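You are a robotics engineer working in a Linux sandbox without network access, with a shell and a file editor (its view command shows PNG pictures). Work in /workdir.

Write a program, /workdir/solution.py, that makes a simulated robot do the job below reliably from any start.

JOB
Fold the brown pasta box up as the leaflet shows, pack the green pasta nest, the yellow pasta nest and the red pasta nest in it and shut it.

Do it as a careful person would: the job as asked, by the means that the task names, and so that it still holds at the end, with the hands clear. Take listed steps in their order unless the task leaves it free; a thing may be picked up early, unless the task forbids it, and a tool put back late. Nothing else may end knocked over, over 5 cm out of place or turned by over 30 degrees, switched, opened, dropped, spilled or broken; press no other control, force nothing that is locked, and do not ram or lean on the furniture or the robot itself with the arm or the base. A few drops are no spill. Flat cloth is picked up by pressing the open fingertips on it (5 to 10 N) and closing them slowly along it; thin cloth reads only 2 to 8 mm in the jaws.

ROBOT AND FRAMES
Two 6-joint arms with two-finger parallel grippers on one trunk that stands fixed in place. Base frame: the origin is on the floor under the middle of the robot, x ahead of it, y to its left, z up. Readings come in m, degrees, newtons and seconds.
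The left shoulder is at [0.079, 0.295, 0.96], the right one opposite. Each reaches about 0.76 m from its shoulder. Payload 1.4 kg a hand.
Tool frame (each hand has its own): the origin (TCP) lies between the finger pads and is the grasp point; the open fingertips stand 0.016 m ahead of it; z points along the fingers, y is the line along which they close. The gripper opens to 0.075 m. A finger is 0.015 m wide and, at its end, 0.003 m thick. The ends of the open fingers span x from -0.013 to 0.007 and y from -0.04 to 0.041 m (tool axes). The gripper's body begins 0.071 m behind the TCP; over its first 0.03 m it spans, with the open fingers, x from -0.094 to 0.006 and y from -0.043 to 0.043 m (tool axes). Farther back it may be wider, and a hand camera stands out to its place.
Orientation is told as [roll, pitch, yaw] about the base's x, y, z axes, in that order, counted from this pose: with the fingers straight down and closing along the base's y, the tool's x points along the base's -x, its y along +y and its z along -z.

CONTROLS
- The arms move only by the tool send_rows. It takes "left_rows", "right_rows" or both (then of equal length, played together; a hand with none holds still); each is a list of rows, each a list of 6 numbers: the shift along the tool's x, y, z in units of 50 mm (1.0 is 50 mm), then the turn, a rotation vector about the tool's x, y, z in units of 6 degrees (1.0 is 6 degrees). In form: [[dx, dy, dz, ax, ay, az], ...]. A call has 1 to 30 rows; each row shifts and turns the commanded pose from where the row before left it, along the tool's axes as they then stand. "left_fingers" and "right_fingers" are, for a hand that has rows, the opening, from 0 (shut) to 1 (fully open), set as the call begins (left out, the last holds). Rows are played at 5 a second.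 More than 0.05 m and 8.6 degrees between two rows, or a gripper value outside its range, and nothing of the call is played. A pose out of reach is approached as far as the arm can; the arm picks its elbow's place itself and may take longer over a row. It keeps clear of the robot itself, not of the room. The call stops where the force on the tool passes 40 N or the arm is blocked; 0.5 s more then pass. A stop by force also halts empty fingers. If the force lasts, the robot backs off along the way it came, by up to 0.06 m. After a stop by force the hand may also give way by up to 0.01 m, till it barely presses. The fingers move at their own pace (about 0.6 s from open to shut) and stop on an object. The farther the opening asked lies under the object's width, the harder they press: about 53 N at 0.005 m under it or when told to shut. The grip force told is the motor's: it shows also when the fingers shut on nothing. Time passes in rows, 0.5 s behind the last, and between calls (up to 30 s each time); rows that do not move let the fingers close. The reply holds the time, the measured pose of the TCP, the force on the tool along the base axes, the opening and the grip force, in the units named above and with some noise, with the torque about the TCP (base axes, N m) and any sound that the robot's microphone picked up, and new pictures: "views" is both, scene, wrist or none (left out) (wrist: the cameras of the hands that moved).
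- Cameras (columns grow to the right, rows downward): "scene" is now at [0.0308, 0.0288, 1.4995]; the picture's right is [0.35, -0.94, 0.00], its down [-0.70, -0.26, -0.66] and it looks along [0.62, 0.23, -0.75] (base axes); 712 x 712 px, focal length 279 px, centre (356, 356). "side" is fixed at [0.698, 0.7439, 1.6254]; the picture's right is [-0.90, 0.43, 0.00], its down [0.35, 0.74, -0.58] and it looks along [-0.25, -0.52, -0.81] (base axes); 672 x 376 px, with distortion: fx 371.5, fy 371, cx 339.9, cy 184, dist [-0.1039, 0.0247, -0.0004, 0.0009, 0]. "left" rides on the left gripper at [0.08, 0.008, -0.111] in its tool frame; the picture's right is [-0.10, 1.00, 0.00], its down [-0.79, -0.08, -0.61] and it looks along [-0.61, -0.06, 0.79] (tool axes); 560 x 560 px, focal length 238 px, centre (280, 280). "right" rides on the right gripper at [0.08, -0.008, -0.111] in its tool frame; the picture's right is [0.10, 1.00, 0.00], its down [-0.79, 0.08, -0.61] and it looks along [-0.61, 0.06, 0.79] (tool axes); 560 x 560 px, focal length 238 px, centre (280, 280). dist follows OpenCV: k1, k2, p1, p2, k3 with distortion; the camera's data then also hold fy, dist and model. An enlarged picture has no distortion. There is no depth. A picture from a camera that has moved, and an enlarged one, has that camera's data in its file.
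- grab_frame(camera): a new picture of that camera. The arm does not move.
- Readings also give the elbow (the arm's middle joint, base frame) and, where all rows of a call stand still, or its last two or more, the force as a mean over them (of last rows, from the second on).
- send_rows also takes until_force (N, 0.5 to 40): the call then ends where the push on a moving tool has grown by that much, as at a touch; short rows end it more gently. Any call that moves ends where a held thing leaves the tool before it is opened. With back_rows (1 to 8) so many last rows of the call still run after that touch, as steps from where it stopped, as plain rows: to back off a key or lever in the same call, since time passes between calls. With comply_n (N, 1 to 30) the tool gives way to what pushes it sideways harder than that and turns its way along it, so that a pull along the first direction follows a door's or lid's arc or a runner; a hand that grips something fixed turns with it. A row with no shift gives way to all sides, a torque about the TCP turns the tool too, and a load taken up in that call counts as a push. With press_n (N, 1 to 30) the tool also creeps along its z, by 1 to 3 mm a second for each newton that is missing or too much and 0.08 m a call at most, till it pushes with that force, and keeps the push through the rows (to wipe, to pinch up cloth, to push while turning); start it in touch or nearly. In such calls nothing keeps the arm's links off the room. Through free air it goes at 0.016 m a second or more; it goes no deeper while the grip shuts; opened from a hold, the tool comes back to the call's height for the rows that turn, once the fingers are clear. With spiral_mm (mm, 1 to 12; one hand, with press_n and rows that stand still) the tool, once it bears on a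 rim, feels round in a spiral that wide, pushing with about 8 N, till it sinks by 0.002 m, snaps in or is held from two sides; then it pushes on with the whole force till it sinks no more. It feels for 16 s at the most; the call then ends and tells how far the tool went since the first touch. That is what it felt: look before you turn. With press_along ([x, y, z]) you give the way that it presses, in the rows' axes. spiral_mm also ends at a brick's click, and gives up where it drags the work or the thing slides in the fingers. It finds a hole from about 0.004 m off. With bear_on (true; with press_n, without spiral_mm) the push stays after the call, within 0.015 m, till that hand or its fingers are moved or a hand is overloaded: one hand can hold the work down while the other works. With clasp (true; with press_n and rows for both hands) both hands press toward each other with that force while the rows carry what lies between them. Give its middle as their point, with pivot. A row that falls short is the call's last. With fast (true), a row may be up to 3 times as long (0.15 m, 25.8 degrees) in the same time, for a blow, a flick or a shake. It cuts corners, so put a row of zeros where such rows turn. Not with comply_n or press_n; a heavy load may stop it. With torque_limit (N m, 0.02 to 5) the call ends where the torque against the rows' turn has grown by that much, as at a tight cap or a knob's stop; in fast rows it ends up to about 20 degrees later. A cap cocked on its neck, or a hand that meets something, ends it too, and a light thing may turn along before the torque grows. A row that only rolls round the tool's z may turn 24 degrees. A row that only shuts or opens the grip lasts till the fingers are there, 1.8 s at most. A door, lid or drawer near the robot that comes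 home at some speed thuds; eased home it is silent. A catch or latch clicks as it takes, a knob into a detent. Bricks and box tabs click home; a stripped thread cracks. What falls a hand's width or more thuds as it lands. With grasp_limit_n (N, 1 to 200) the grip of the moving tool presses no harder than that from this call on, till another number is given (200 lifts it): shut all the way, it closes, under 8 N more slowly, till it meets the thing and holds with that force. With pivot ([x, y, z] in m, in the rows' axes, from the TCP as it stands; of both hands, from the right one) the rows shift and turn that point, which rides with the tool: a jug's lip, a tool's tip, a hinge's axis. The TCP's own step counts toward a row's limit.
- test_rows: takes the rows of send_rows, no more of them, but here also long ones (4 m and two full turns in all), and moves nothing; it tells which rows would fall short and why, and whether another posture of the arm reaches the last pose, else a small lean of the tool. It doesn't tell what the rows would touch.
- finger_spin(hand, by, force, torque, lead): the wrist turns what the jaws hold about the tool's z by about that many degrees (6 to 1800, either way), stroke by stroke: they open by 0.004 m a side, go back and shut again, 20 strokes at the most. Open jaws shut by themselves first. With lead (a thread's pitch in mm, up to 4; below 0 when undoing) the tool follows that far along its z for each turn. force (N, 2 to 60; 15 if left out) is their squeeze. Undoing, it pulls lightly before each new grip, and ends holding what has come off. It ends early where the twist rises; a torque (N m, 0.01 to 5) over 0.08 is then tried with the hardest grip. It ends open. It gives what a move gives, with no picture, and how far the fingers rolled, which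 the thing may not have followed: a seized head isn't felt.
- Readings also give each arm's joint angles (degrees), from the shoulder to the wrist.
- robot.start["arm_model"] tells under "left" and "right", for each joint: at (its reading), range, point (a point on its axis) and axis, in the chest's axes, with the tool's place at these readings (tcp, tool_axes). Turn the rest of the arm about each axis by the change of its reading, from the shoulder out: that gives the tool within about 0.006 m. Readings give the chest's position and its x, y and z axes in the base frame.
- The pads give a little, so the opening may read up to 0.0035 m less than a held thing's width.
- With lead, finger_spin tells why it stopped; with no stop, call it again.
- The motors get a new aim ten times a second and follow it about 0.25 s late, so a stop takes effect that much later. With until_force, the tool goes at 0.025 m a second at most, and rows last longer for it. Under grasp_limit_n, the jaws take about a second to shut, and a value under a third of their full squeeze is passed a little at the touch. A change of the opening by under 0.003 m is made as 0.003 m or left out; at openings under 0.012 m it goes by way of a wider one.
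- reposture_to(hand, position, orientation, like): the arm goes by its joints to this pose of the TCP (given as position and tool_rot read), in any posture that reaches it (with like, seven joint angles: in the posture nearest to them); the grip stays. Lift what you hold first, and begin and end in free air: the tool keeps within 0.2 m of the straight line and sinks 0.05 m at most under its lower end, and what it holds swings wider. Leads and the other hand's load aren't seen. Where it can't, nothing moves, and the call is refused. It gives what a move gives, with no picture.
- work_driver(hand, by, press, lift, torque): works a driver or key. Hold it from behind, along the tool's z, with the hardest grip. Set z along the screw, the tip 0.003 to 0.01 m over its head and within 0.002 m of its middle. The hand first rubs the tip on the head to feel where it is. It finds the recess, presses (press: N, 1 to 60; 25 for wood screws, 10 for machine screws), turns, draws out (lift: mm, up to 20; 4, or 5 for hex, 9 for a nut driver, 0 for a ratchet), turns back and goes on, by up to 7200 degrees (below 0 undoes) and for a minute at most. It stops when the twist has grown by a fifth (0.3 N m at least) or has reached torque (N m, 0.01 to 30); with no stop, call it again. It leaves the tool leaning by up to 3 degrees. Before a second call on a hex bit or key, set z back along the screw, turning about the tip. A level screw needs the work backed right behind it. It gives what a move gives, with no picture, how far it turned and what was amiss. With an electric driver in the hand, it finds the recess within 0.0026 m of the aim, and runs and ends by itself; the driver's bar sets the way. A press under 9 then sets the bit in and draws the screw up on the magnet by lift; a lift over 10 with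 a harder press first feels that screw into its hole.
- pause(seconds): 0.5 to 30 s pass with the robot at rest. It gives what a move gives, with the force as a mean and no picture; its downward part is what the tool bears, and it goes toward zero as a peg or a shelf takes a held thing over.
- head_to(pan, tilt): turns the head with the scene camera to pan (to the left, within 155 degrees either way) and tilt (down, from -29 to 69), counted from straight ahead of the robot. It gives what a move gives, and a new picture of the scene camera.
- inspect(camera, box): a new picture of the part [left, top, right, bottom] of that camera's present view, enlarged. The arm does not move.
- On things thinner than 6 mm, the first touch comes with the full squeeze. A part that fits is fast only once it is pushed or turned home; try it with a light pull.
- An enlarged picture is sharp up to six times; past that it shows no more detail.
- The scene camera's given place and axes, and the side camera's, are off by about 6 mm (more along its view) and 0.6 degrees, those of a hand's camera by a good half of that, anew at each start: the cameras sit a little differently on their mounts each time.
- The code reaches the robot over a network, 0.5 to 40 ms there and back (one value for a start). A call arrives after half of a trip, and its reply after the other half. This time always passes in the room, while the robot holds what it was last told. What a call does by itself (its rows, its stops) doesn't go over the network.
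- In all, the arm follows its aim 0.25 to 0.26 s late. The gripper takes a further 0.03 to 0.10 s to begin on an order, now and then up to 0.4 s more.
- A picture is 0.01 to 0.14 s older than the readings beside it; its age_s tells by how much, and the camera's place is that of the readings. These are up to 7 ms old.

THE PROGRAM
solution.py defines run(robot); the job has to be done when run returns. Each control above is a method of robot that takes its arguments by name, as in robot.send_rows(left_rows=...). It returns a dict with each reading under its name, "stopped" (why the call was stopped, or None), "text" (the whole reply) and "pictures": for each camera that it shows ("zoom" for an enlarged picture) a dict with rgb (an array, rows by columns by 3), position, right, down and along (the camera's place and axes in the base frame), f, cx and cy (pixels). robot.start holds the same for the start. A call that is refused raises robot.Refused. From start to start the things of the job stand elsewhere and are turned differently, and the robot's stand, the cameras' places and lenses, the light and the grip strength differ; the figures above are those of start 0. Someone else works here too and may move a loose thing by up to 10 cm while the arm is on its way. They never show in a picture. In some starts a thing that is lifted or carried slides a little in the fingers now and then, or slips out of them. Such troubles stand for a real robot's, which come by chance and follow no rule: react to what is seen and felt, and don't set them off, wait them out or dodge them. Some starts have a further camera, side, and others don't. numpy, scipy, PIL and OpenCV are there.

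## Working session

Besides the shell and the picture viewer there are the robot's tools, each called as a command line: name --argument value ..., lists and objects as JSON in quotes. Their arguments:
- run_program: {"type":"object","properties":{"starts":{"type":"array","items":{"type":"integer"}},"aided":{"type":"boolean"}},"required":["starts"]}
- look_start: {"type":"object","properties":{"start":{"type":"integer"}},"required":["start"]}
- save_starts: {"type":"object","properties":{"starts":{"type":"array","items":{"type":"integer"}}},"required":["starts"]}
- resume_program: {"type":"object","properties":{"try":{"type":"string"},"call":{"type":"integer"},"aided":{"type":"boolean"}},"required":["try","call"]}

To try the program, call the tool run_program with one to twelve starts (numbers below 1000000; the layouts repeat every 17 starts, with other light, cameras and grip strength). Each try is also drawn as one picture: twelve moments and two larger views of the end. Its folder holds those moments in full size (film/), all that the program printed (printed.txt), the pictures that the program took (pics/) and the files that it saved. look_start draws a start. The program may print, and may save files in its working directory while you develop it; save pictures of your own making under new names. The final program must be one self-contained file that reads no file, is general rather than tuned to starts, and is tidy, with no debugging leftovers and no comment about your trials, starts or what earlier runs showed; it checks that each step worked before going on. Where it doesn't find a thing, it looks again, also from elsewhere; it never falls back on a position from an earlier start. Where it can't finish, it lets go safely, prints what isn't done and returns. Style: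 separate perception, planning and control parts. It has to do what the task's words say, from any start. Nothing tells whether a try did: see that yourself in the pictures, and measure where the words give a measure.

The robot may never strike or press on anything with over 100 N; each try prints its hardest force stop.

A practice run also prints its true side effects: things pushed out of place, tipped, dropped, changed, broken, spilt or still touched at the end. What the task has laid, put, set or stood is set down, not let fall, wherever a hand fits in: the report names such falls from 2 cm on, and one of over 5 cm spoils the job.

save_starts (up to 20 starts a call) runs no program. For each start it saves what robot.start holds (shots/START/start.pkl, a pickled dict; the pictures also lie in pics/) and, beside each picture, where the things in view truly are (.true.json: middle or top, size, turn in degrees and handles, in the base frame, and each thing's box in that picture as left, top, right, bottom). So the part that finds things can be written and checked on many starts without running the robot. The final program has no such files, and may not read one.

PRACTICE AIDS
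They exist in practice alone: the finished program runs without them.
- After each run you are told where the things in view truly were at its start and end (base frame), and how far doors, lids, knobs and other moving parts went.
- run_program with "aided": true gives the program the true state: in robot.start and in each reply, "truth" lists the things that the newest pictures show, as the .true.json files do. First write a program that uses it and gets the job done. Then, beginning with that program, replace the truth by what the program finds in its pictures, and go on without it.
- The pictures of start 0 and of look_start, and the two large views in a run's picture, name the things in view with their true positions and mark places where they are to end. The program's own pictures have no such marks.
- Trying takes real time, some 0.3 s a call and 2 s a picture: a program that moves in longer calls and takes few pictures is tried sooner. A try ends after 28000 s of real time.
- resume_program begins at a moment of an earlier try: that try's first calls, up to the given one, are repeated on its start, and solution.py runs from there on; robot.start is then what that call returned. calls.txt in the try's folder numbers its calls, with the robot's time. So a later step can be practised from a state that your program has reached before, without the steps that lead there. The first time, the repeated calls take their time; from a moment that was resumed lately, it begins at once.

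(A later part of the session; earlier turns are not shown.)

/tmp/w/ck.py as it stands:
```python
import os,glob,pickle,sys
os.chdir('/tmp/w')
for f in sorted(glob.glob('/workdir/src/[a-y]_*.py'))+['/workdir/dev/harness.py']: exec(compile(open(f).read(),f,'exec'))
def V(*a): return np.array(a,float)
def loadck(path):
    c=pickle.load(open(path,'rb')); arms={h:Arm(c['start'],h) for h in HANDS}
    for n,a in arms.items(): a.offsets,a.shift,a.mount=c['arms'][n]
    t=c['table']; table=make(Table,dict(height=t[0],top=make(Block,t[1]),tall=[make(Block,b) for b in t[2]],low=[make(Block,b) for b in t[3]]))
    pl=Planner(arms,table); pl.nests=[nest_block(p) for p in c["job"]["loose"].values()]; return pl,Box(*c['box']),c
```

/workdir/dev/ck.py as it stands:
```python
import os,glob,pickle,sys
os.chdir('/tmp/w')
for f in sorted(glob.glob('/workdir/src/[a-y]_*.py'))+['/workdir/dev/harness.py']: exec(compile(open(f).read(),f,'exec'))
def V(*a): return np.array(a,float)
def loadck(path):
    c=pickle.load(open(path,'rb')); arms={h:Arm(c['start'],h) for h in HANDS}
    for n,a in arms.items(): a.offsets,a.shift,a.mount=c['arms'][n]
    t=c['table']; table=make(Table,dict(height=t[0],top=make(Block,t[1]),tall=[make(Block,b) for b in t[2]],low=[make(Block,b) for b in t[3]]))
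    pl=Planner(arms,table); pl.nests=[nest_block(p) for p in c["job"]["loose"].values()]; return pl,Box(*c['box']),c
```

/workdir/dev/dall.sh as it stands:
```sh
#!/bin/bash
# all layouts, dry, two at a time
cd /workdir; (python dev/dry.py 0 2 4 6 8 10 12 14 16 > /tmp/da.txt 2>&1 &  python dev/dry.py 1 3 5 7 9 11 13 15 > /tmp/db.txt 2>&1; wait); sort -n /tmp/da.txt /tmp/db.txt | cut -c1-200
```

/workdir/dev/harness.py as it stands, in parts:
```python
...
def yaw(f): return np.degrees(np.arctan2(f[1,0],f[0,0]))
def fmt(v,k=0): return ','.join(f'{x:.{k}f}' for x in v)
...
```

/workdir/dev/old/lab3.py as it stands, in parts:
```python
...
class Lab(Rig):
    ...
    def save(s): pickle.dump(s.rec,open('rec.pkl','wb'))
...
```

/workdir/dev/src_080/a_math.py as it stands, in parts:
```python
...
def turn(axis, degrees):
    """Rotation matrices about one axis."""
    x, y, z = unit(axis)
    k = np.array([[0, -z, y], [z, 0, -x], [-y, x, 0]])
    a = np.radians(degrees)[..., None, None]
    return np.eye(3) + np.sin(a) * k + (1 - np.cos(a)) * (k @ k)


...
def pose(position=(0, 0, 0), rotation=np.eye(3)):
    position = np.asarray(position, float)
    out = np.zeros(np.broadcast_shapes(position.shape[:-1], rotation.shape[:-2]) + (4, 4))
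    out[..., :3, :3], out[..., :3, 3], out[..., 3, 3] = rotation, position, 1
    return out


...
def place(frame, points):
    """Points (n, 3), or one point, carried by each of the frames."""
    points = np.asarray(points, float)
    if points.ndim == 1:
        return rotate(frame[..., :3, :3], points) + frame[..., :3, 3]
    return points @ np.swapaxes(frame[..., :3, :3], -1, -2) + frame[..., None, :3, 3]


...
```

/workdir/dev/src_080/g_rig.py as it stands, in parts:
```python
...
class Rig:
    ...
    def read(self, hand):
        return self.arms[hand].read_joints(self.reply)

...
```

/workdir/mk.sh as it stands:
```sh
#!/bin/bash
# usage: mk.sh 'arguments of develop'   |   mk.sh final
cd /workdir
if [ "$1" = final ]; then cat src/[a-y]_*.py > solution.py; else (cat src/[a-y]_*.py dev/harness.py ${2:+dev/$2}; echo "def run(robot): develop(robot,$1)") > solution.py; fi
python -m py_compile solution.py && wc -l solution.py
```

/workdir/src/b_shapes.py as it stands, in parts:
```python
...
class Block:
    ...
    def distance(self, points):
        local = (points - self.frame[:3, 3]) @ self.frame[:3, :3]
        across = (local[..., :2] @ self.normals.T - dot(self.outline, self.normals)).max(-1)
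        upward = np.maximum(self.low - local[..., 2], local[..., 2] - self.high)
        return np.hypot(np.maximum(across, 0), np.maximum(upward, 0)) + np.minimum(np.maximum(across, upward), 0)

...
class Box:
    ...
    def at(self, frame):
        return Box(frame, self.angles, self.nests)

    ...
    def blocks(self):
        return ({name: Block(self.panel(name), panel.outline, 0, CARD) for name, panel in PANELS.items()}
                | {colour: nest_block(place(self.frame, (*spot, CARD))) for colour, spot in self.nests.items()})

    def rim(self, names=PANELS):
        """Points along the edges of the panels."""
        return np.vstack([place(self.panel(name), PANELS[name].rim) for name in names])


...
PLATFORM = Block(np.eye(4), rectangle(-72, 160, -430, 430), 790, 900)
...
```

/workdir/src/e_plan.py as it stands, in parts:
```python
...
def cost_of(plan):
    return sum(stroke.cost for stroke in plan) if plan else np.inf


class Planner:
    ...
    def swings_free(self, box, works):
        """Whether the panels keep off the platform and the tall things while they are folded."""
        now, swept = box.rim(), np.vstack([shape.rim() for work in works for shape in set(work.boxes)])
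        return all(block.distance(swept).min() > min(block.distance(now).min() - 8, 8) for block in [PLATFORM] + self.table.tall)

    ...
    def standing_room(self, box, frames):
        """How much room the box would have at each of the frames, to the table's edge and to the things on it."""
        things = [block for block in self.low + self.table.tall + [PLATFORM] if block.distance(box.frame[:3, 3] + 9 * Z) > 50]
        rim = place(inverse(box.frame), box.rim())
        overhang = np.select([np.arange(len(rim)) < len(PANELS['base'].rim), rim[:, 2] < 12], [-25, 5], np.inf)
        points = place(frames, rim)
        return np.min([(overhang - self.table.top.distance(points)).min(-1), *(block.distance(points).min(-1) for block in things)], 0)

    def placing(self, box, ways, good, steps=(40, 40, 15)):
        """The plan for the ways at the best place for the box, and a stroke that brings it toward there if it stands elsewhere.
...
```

```bash
cd /workdir && dev/dall.sh > /tmp/dall_after.txt; paste /tmp/dall_before.txt /tmp/dall_after.txt | cut -c1-160; for n in $(seq 0 16); do echo "$n: $(grep -c 'PLAN \(lug\|slide\)' /tmp/dryB$n.txt) > $(grep -c 'PLAN \(lug\|slide\)' /tmp/dry$n.txt) moves; plans differing $(diff <(grep PLAN /tmp/dryB$n.txt) <(grep PLAN /tmp/dry$n.txt) | grep -c '^>')"; done
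```

```text
0 calls 383 real 76: [16 shutting the lid] DONE t=857 cpu=76 mem=144; 	0 calls 383 real 64: [16 shutting the lid] DONE t=857 cpu=64 mem=145; 
1 calls 352 real 43: [16 shutting the lid] DONE t=783 cpu=43 mem=145; 	1 calls 352 real 40: [16 shutting the lid] DONE t=783 cpu=40 mem=145; 
2 calls 352 real 52: [16 shutting the lid] DONE t=770 cpu=128 mem=146; 	2 calls 352 real 51: [16 shutting the lid] DONE t=769 cpu=114 mem=146; 
3 calls 344 real 41: [16 shutting the lid] DONE t=773 cpu=84 mem=146; 	3 calls 344 real 44: [16 shutting the lid] DONE t=773 cpu=83 mem=145; 
4 calls 358 real 56: [16 shutting the lid] DONE t=797 cpu=184 mem=149; 	4 calls 358 real 55: [16 shutting the lid] DONE t=797 cpu=169 mem=148; 
5 calls 357 real 54: [16 shutting the lid] DONE t=771 cpu=137 mem=149; 	5 calls 357 real 49: [16 shutting the lid] DONE t=769 cpu=132 mem=147; 
6 calls 347 real 49: [16 shutting the lid] DONE t=776 cpu=233 mem=150; 	6 calls 354 real 48: [16 shutting the lid] DONE t=784 cpu=217 mem=150; 
7 calls 354 real 56: [16 shutting the lid] DONE t=806 cpu=192 mem=149; 	7 calls 355 real 47: [16 shutting the lid] DONE t=807 cpu=179 mem=149; 
8 calls 355 real 51: [5 the left back ear] MISHAP the left hand finds no way; [5 the left back ear] withdraw; [5 the left back ear] MISHAP the left hand finds n
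9 calls 330 real 30: [16 shutting the lid] DONE t=739 cpu=222 mem=152; 	9 calls 330 real 29: [16 shutting the lid] DONE t=739 cpu=208 mem=151; 
10 calls 346 real 48: [16 shutting the lid] DONE t=763 cpu=331 mem=156; 	10 calls 346 real 49: [16 shutting the lid] DONE t=763 cpu=319 mem=153; 
11 calls 343 real 38: [16 shutting the lid] DONE t=761 cpu=259 mem=153; 	11 calls 343 real 43: [16 shutting the lid] DONE t=761 cpu=250 mem=153; 
12 calls 344 real 36: [16 shutting the lid] DONE t=751 cpu=366 mem=156; 	12 calls 344 real 37: [16 shutting the lid] DONE t=751 cpu=356 mem=155; 
13 calls 366 real 45: [16 shutting the lid] DONE t=827 cpu=304 mem=156; 	13 calls 366 real 44: [16 shutting the lid] DONE t=819 cpu=294 mem=155; 
14 calls 375 real 75: [16 shutting the lid] DONE t=818 cpu=441 mem=160; 	14 calls 370 real 57: [16 shutting the lid] DONE t=814 cpu=412 mem=160; 
15 calls 369 real 67: [16 shutting the lid] DONE t=849 cpu=370 mem=157; 	15 calls 369 real 75: [16 shutting the lid] DONE t=849 cpu=369 mem=157; 
16 calls 334 real 129: [16 shutting the lid] DONE t=745 cpu=570 mem=160; 	16 calls 334 real 133: [16 shutting the lid] DONE t=745 cpu=545 mem=160; 
0: 12 > 12 moves; plans differing 1
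1: 7 > 7 moves; plans differing 0
2: 7 > 7 moves; plans differing 1
3: 5 > 5 moves; plans differing 0
4: 7 > 7 moves; plans differing 0
5: 8 > 8 moves; plans differing 4
6: 7 > 8 moves; plans differing 4
7: 7 > 7 moves; plans differing 5
8: 6 > 6 moves; plans differing 0
9: 4 > 4 moves; plans differing 0
10: 7 > 7 moves; plans differing 0
11: 5 > 5 moves; plans differing 0
12: 6 > 6 moves; plans differing 0
13: 9 > 9 moves; plans differing 8
14: 10 > 9 moves; plans differing 13
15: 8 > 8 moves; plans differing 0
16: 5 > 5 moves; plans differing 1
```

```bash
cd /workdir; cat /tmp/dall_after.txt | grep '^8'; grep -n -B4 -A3 "MISHAP" /tmp/dry8.txt | grep -v '     \.' | cut -c1-170 | head -40; tail -1 /tmp/dry8.txt; grep -n "swings_free\|failures > 2" src/e_plan.py; ./mk.sh final
```

```text
8 calls 355 real 54: [5 the left back ear] MISHAP the left hand finds no way; [5 the left back ear] withdraw; [5 the left back ear] MISHAP the left hand finds no way; [5 the left back ear] withdraw; [
69-== 5 the left back ear t=205 mem=150
70-  PLAN hold:r1.7 z(25,14,-96)x(-9,3,-2) push:l0.7 z(1,-7,-100)x(8,6,-0)
72-     push
73:  MISHAP the left hand finds no way
74-  withdraw
76-  PLAN hold:r1.7 z(25,14,-96)x(-9,3,-2) push:l0.7 z(1,-7,-100)x(8,6,-0)
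78-     push
79:  MISHAP the left hand finds no way
80-  withdraw
82-  PLAN lug:l0.1 z(0,-16,-99)x(-0,10,-2) 470,75 60
DONE t=772 cpu=270 mem=150
178:    def swings_free(self, box, works):
186:        if not self.swings_free(box, works):
208:        if (best := cost_of(plan) + 3 * (self.failures > 2)) < good + 0.7:
2472 solution.py
```

```bash
cd /workdir && ./mk.sh 'truth=False,resume="/workdir/runs/082_start116/ck/376.pkl"'
```

```text
2619 solution.py
```

resume_program --try "082_start116" --call 376 --aided true

```text
start 116: the program ran to its end; ended at 815 s after 0 calls; force stops 0; side effects: none; picture: runs/084_start116/film.png
truly, at the start (base frame, m): brown pasta box middle [0.286, 0.175, 0.751], turned 45.0 degrees; green pasta nest middle [0.429, -0.101, 0.771], turned -59.0 degrees; brown pasta box inside top [0.285, 0.176, 0.753], turned 45.0 degrees; yellow pasta nest middle [0.506, -0.055, 0.771], turned -9.0 degrees; red pasta nest middle [0.583, -0.008, 0.771], turned 41.0 degrees; brown pasta box left front ear middle [0.277, 0.021, 0.751], turned to -0.0 degrees (shut 90.0, open 0.0); brown pasta box inner wall middle [0.396, 0.065, 0.751], turned to 0.0 degrees (shut 90.0, open 0.0); pasta board middle [0.506, -0.055, 0.754], turned -59.0 degrees; brown pasta box front wall middle [0.357, 0.104, 0.751], turned to -0.0 degrees (shut 90.0, open 0.0); brown pasta box wall top middle [0.377, 0.084, 0.751], turned to -0.0 degrees (shut 90.0, open 0.0); brown pasta box left side middle [0.204, 0.093, 0.751], turned to 0.0 degrees (shut 90.0, open 0.0); brown pasta box back wall middle [0.215, 0.246, 0.751], turned to -0.0 degrees (shut 90.0, open 0.0); brown pasta box right side middle [0.368, 0.257, 0.751], turned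 to 0.0 degrees (shut 90.0, open 0.0); brown pasta box right front ear middle [0.44, 0.184, 0.751], turned to -0.0 degrees (shut 90.0, open 0.0); brown pasta box left back ear middle [0.134, 0.164, 0.751], turned to 0.0 degrees (shut 90.0, open 0.0); brown pasta box right back ear middle [0.297, 0.327, 0.751], turned to 0.0 degrees (shut 90.0, open 0.0)
truly, at the end (base frame, m): brown pasta box middle [0.321, 0.178, 0.752], turned 21.0 degrees; green pasta nest middle [0.429, -0.101, 0.771], turned -59.0 degrees; brown pasta box inside top [0.32, 0.18, 0.753], turned 21.0 degrees; yellow pasta nest middle [0.506, -0.055, 0.771], turned -9.0 degrees; red pasta nest middle [0.583, -0.008, 0.771], turned 41.0 degrees; box leaflet middle [0.381, 0.572, 0.883], turned -40.0 degrees; brown pasta box right back ear middle [0.355, 0.269, 0.775], turned to 89.9 degrees (shut 90.0, open 0.0); brown pasta box right lid wing middle [0.35, 0.402, 0.752], turned to 0.5 degrees (shut 90.0, open 0.0); brown pasta box lid middle [0.252, 0.362, 0.751], turned to -0.0 degrees (shut 90.0, open 0.0); brown pasta box lid flap middle [0.221, 0.445, 0.76], turned to 26.0 degrees (shut 90.0, open 0.0); brown pasta box back wall middle [0.286, 0.273, 0.752], turned to -0.0 degrees (shut 90.0, open 0.0); brown pasta box left back ear middle [0.235, 0.224, 0.776], turned to 90.6 degrees (shut 90.0, open 0.0); brown pasta box right side middle [0.406, 0.21, 0.776], turned to 91.2 degrees (shut 90.0, open 0.0); brown pasta box left lid wing middle [0.152, 0.328, 0.752], turned to 0.1 degrees (shut 90.0, open 0.0); brown pasta box wall top middle [0.347, 0.109, 0.8], turned to 81.7 degrees (shut 90.0, open 0.0); brown pasta box left side middle [0.235, 0.146, 0.776], turned to 88.9 degrees (shut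 90.0, open 0.0)
truly, parts that move: brown pasta box left front ear turns from 90 (shut) to 0 (open) degrees: -0 at the start, -0 to -0 on the way, -0 at the end; brown pasta box inner wall turns from 90 (shut) to 0 (open) degrees: 0 at the start, 0 to 0 on the way, 0 at the end; brown pasta box front wall turns from 90 (shut) to 0 (open) degrees: -0 at the start, -0 to -0 on the way, -0 at the end; brown pasta box wall top turns from 90 (shut) to 0 (open) degrees: -0 at the start, -0 to 81.7 on the way, 81.7 at the end; brown pasta box left side turns from 90 (shut) to 0 (open) degrees: 0 at the start, 0 to 88.9 on the way, 88.9 at the end; brown pasta box back wall turns from 90 (shut) to 0 (open) degrees: -0 at the start, -0 to -0 on the way, -0 at the end; brown pasta box right side turns from 90 (shut) to 0 (open) degrees: 0 at the start, 0 to 91.2 on the way, 91.2 at the end; brown pasta box right front ear turns from 90 (shut) to 0 (open) degrees: -0 at the start, -0 to -0 on the way, -0 at the end
```

```bash
cd /workdir && ./mk.sh final; grep -v '^     \.' runs/084_start116/log.txt | grep "PLAN\|==\|MISHAP\|STOP\|DONE\|TROUBLE\|check" | sed 's/ z([^)]*)x([^)]*)//g' | tr -s ' \n' ' ' | fold -w 220
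```

```text
2472 solution.py
== 8 the back wall t=815 mem=99 TROUBLE the arms cannot get at it 
```

```bash
cd /workdir && cat > dev/x84.py <<'EOF'
exec(open('/workdir/dev/ck.py').read())
ways=functools.partial(back_ways,manner='push')
for n in (365,376):
    pl,box,c=loadck(f'/workdir/runs/082_start116/ck/{n}.pkl'); t=time.time()
    print(n,fmt(box.frame[:2,3]),round(yaw(box.frame)),'room',pl.standing_room(box,box.frame),[round(b.distance(box.rim()).min()) for b in [PLATFORM]+pl.table.tall+pl.low])
    plan,move=pl.placing(box,ways,1.6)
    print('  ',plan and (cost_of(plan),fmt(plan[0].boxes[0].frame[:2,3]),round(yaw(plan[0].boxes[0].frame))),move and (move.hand,move.cost,fmt(move.boxes[-1].frame[:2,3]),round(yaw(move.boxes[-1].frame))),f'{time.time()-t:.0f}s')
import matplotlib; matplotlib.use('Agg')
EOF
python dev/x84.py 2>&1 | grep -v matplotlib | head; cat >> dev/x84.py <<'EOF'
EOF
python - <<'EOF'
exec(open('/workdir/dev/ck.py').read())
from PIL import Image, ImageDraw
pl,box,c=loadck('/workdir/runs/082_start116/ck/376.pkl')
im=Image.new('RGB',(900,800),'white'); d=ImageDraw.Draw(im); P=lambda p:(700-p[1]*0.9,750-p[0]*0.9)
for bs,col in (([PLATFORM],'black'),(pl.table.tall,'red'),(pl.low,'green'),([pl.table.top],'orange'),(box.blocks().values(),'brown')):
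    for b in bs:
        for z in (b.low,b.high): d.polygon([P(p) for p in place(b.frame,np.c_[b.outline,np.full(len(b.outline),z)])],outline=col)
print([(b.low,b.high,b.frame[2,3]) for b in pl.table.tall])
im.save('/tmp/a.png')
ways=functools.partial(back_ways,manner='push')
for x in range(380,561,30):
    print(x,end=': ')
    for y in range(60,241,30):
        r=[]
        for a in range(0,76,15):
            b=box.at(pose((x,y,box.frame[2,3]),turn(Z,a)))
            shapes=[b]+[ch.boxes[-1] for ch in ways(b)]
            if min(pl.standing_room(s,b.frame) for s in shapes)<=12: r.append('.')
            elif not pl.swings_free(b,ways(b)[1:]): r.append('s')
            else: k=cost_of(pl.plan(b,ways)); r.append('x' if k>9 else str(int(k)))
        print(''.join(r),end=' ')
    print()
EOF
```

```text
365 471,174 49 room 18.556802130904995 [43, 19, 44, 88, 93, 137]
   (np.float64(2.4129986977898614), '311,294', -176) ('left', np.float64(0.0), '311,294', -176) 8s
376 317,175 20 room 14.12085087225372 [28, 14, 133, 177, 166, 192]
   None None 15s
Traceback (most recent call last):
  File "/workdir/dev/x84.py", line 8, in <module>
[(-80, 310, np.float64(746.2961636316401))]
380: ..s... .2ss.. ..sss. ..ssss ...sss ...sss ....ss 
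410: ...... ..x... ..xss. ...sss ...sss ...sss ....ss 
440: ...... ..1... ...x.. ...xss ...xss ....ss ....ss 
470: ..1... ...... ...... ...xx. ....xs ....xs .....s 
500: ...... ...... ...... ...... ....xx .....x .....x 
530: ...... ...... ...... ...... ...... .....x .....x 
560: x...x. ...... ...... ...... .....x .....x ...... 
```

View /tmp/a.png

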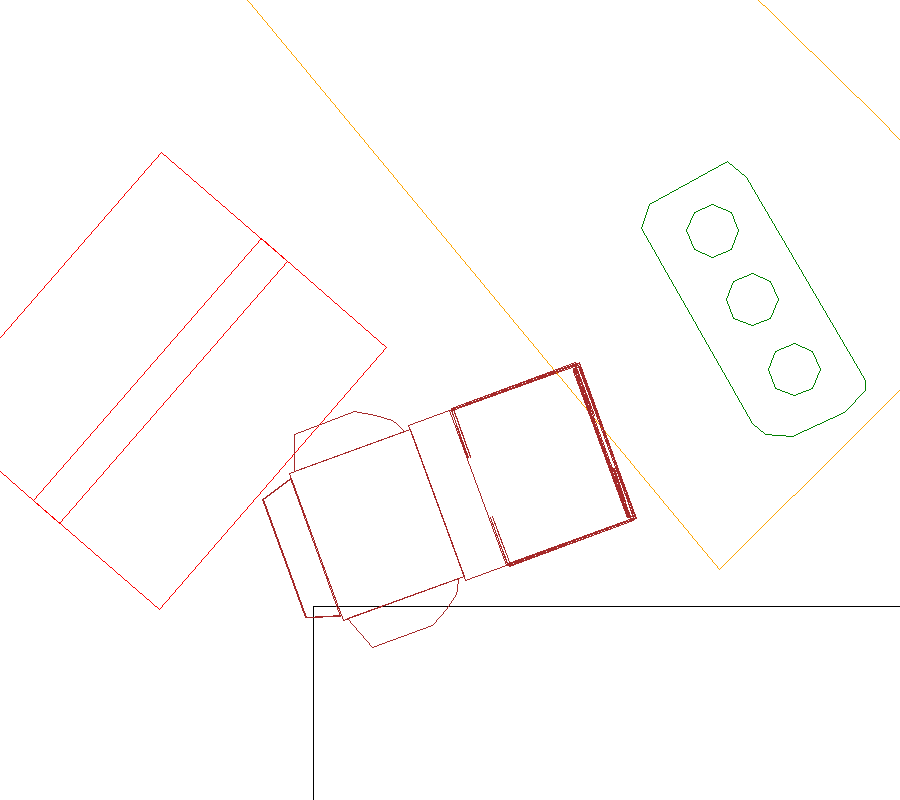

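```bash
cd /workdir && ls && ls dev | head -100 && wc -l src/*.py && md5sum solution.py
```

```text
__pycache__
dev
last.sh
lid.sh
log.txt
mk.sh
pics
runs
shots
show.sh
solution.py
src
start0
v.sh
w.sh
ck.py
dall.sh
dry.py
ends.py
grid.py
harness.py
lab2.py
layouts.pkl
looks.py
margin.py
margins.sh
mc.py
mcall.sh
miss.py
old
src_073
src_079
src_080
sub.py
x1.py
x116.py
x2.py
x20.py
x21.py
x3.py
x4.py
x83.py
x83b.py
x84.py
xb.py
xs.py
   129 src/a_math.py
   178 src/b_shapes.py
   151 src/c_arm.py
   294 src/d_vision.py
   122 src/d_w_table.py
    68 src/d_x_calib.py
   110 src/d_y_eyes.py
   492 src/e_plan.py
   276 src/f_steps.py
   104 src/g_rig.py
   304 src/h_hands.py
   244 src/i_job.py
  2472 total
25978664d5da4ba114f3e4b99ad9a6b8  solution.py
```

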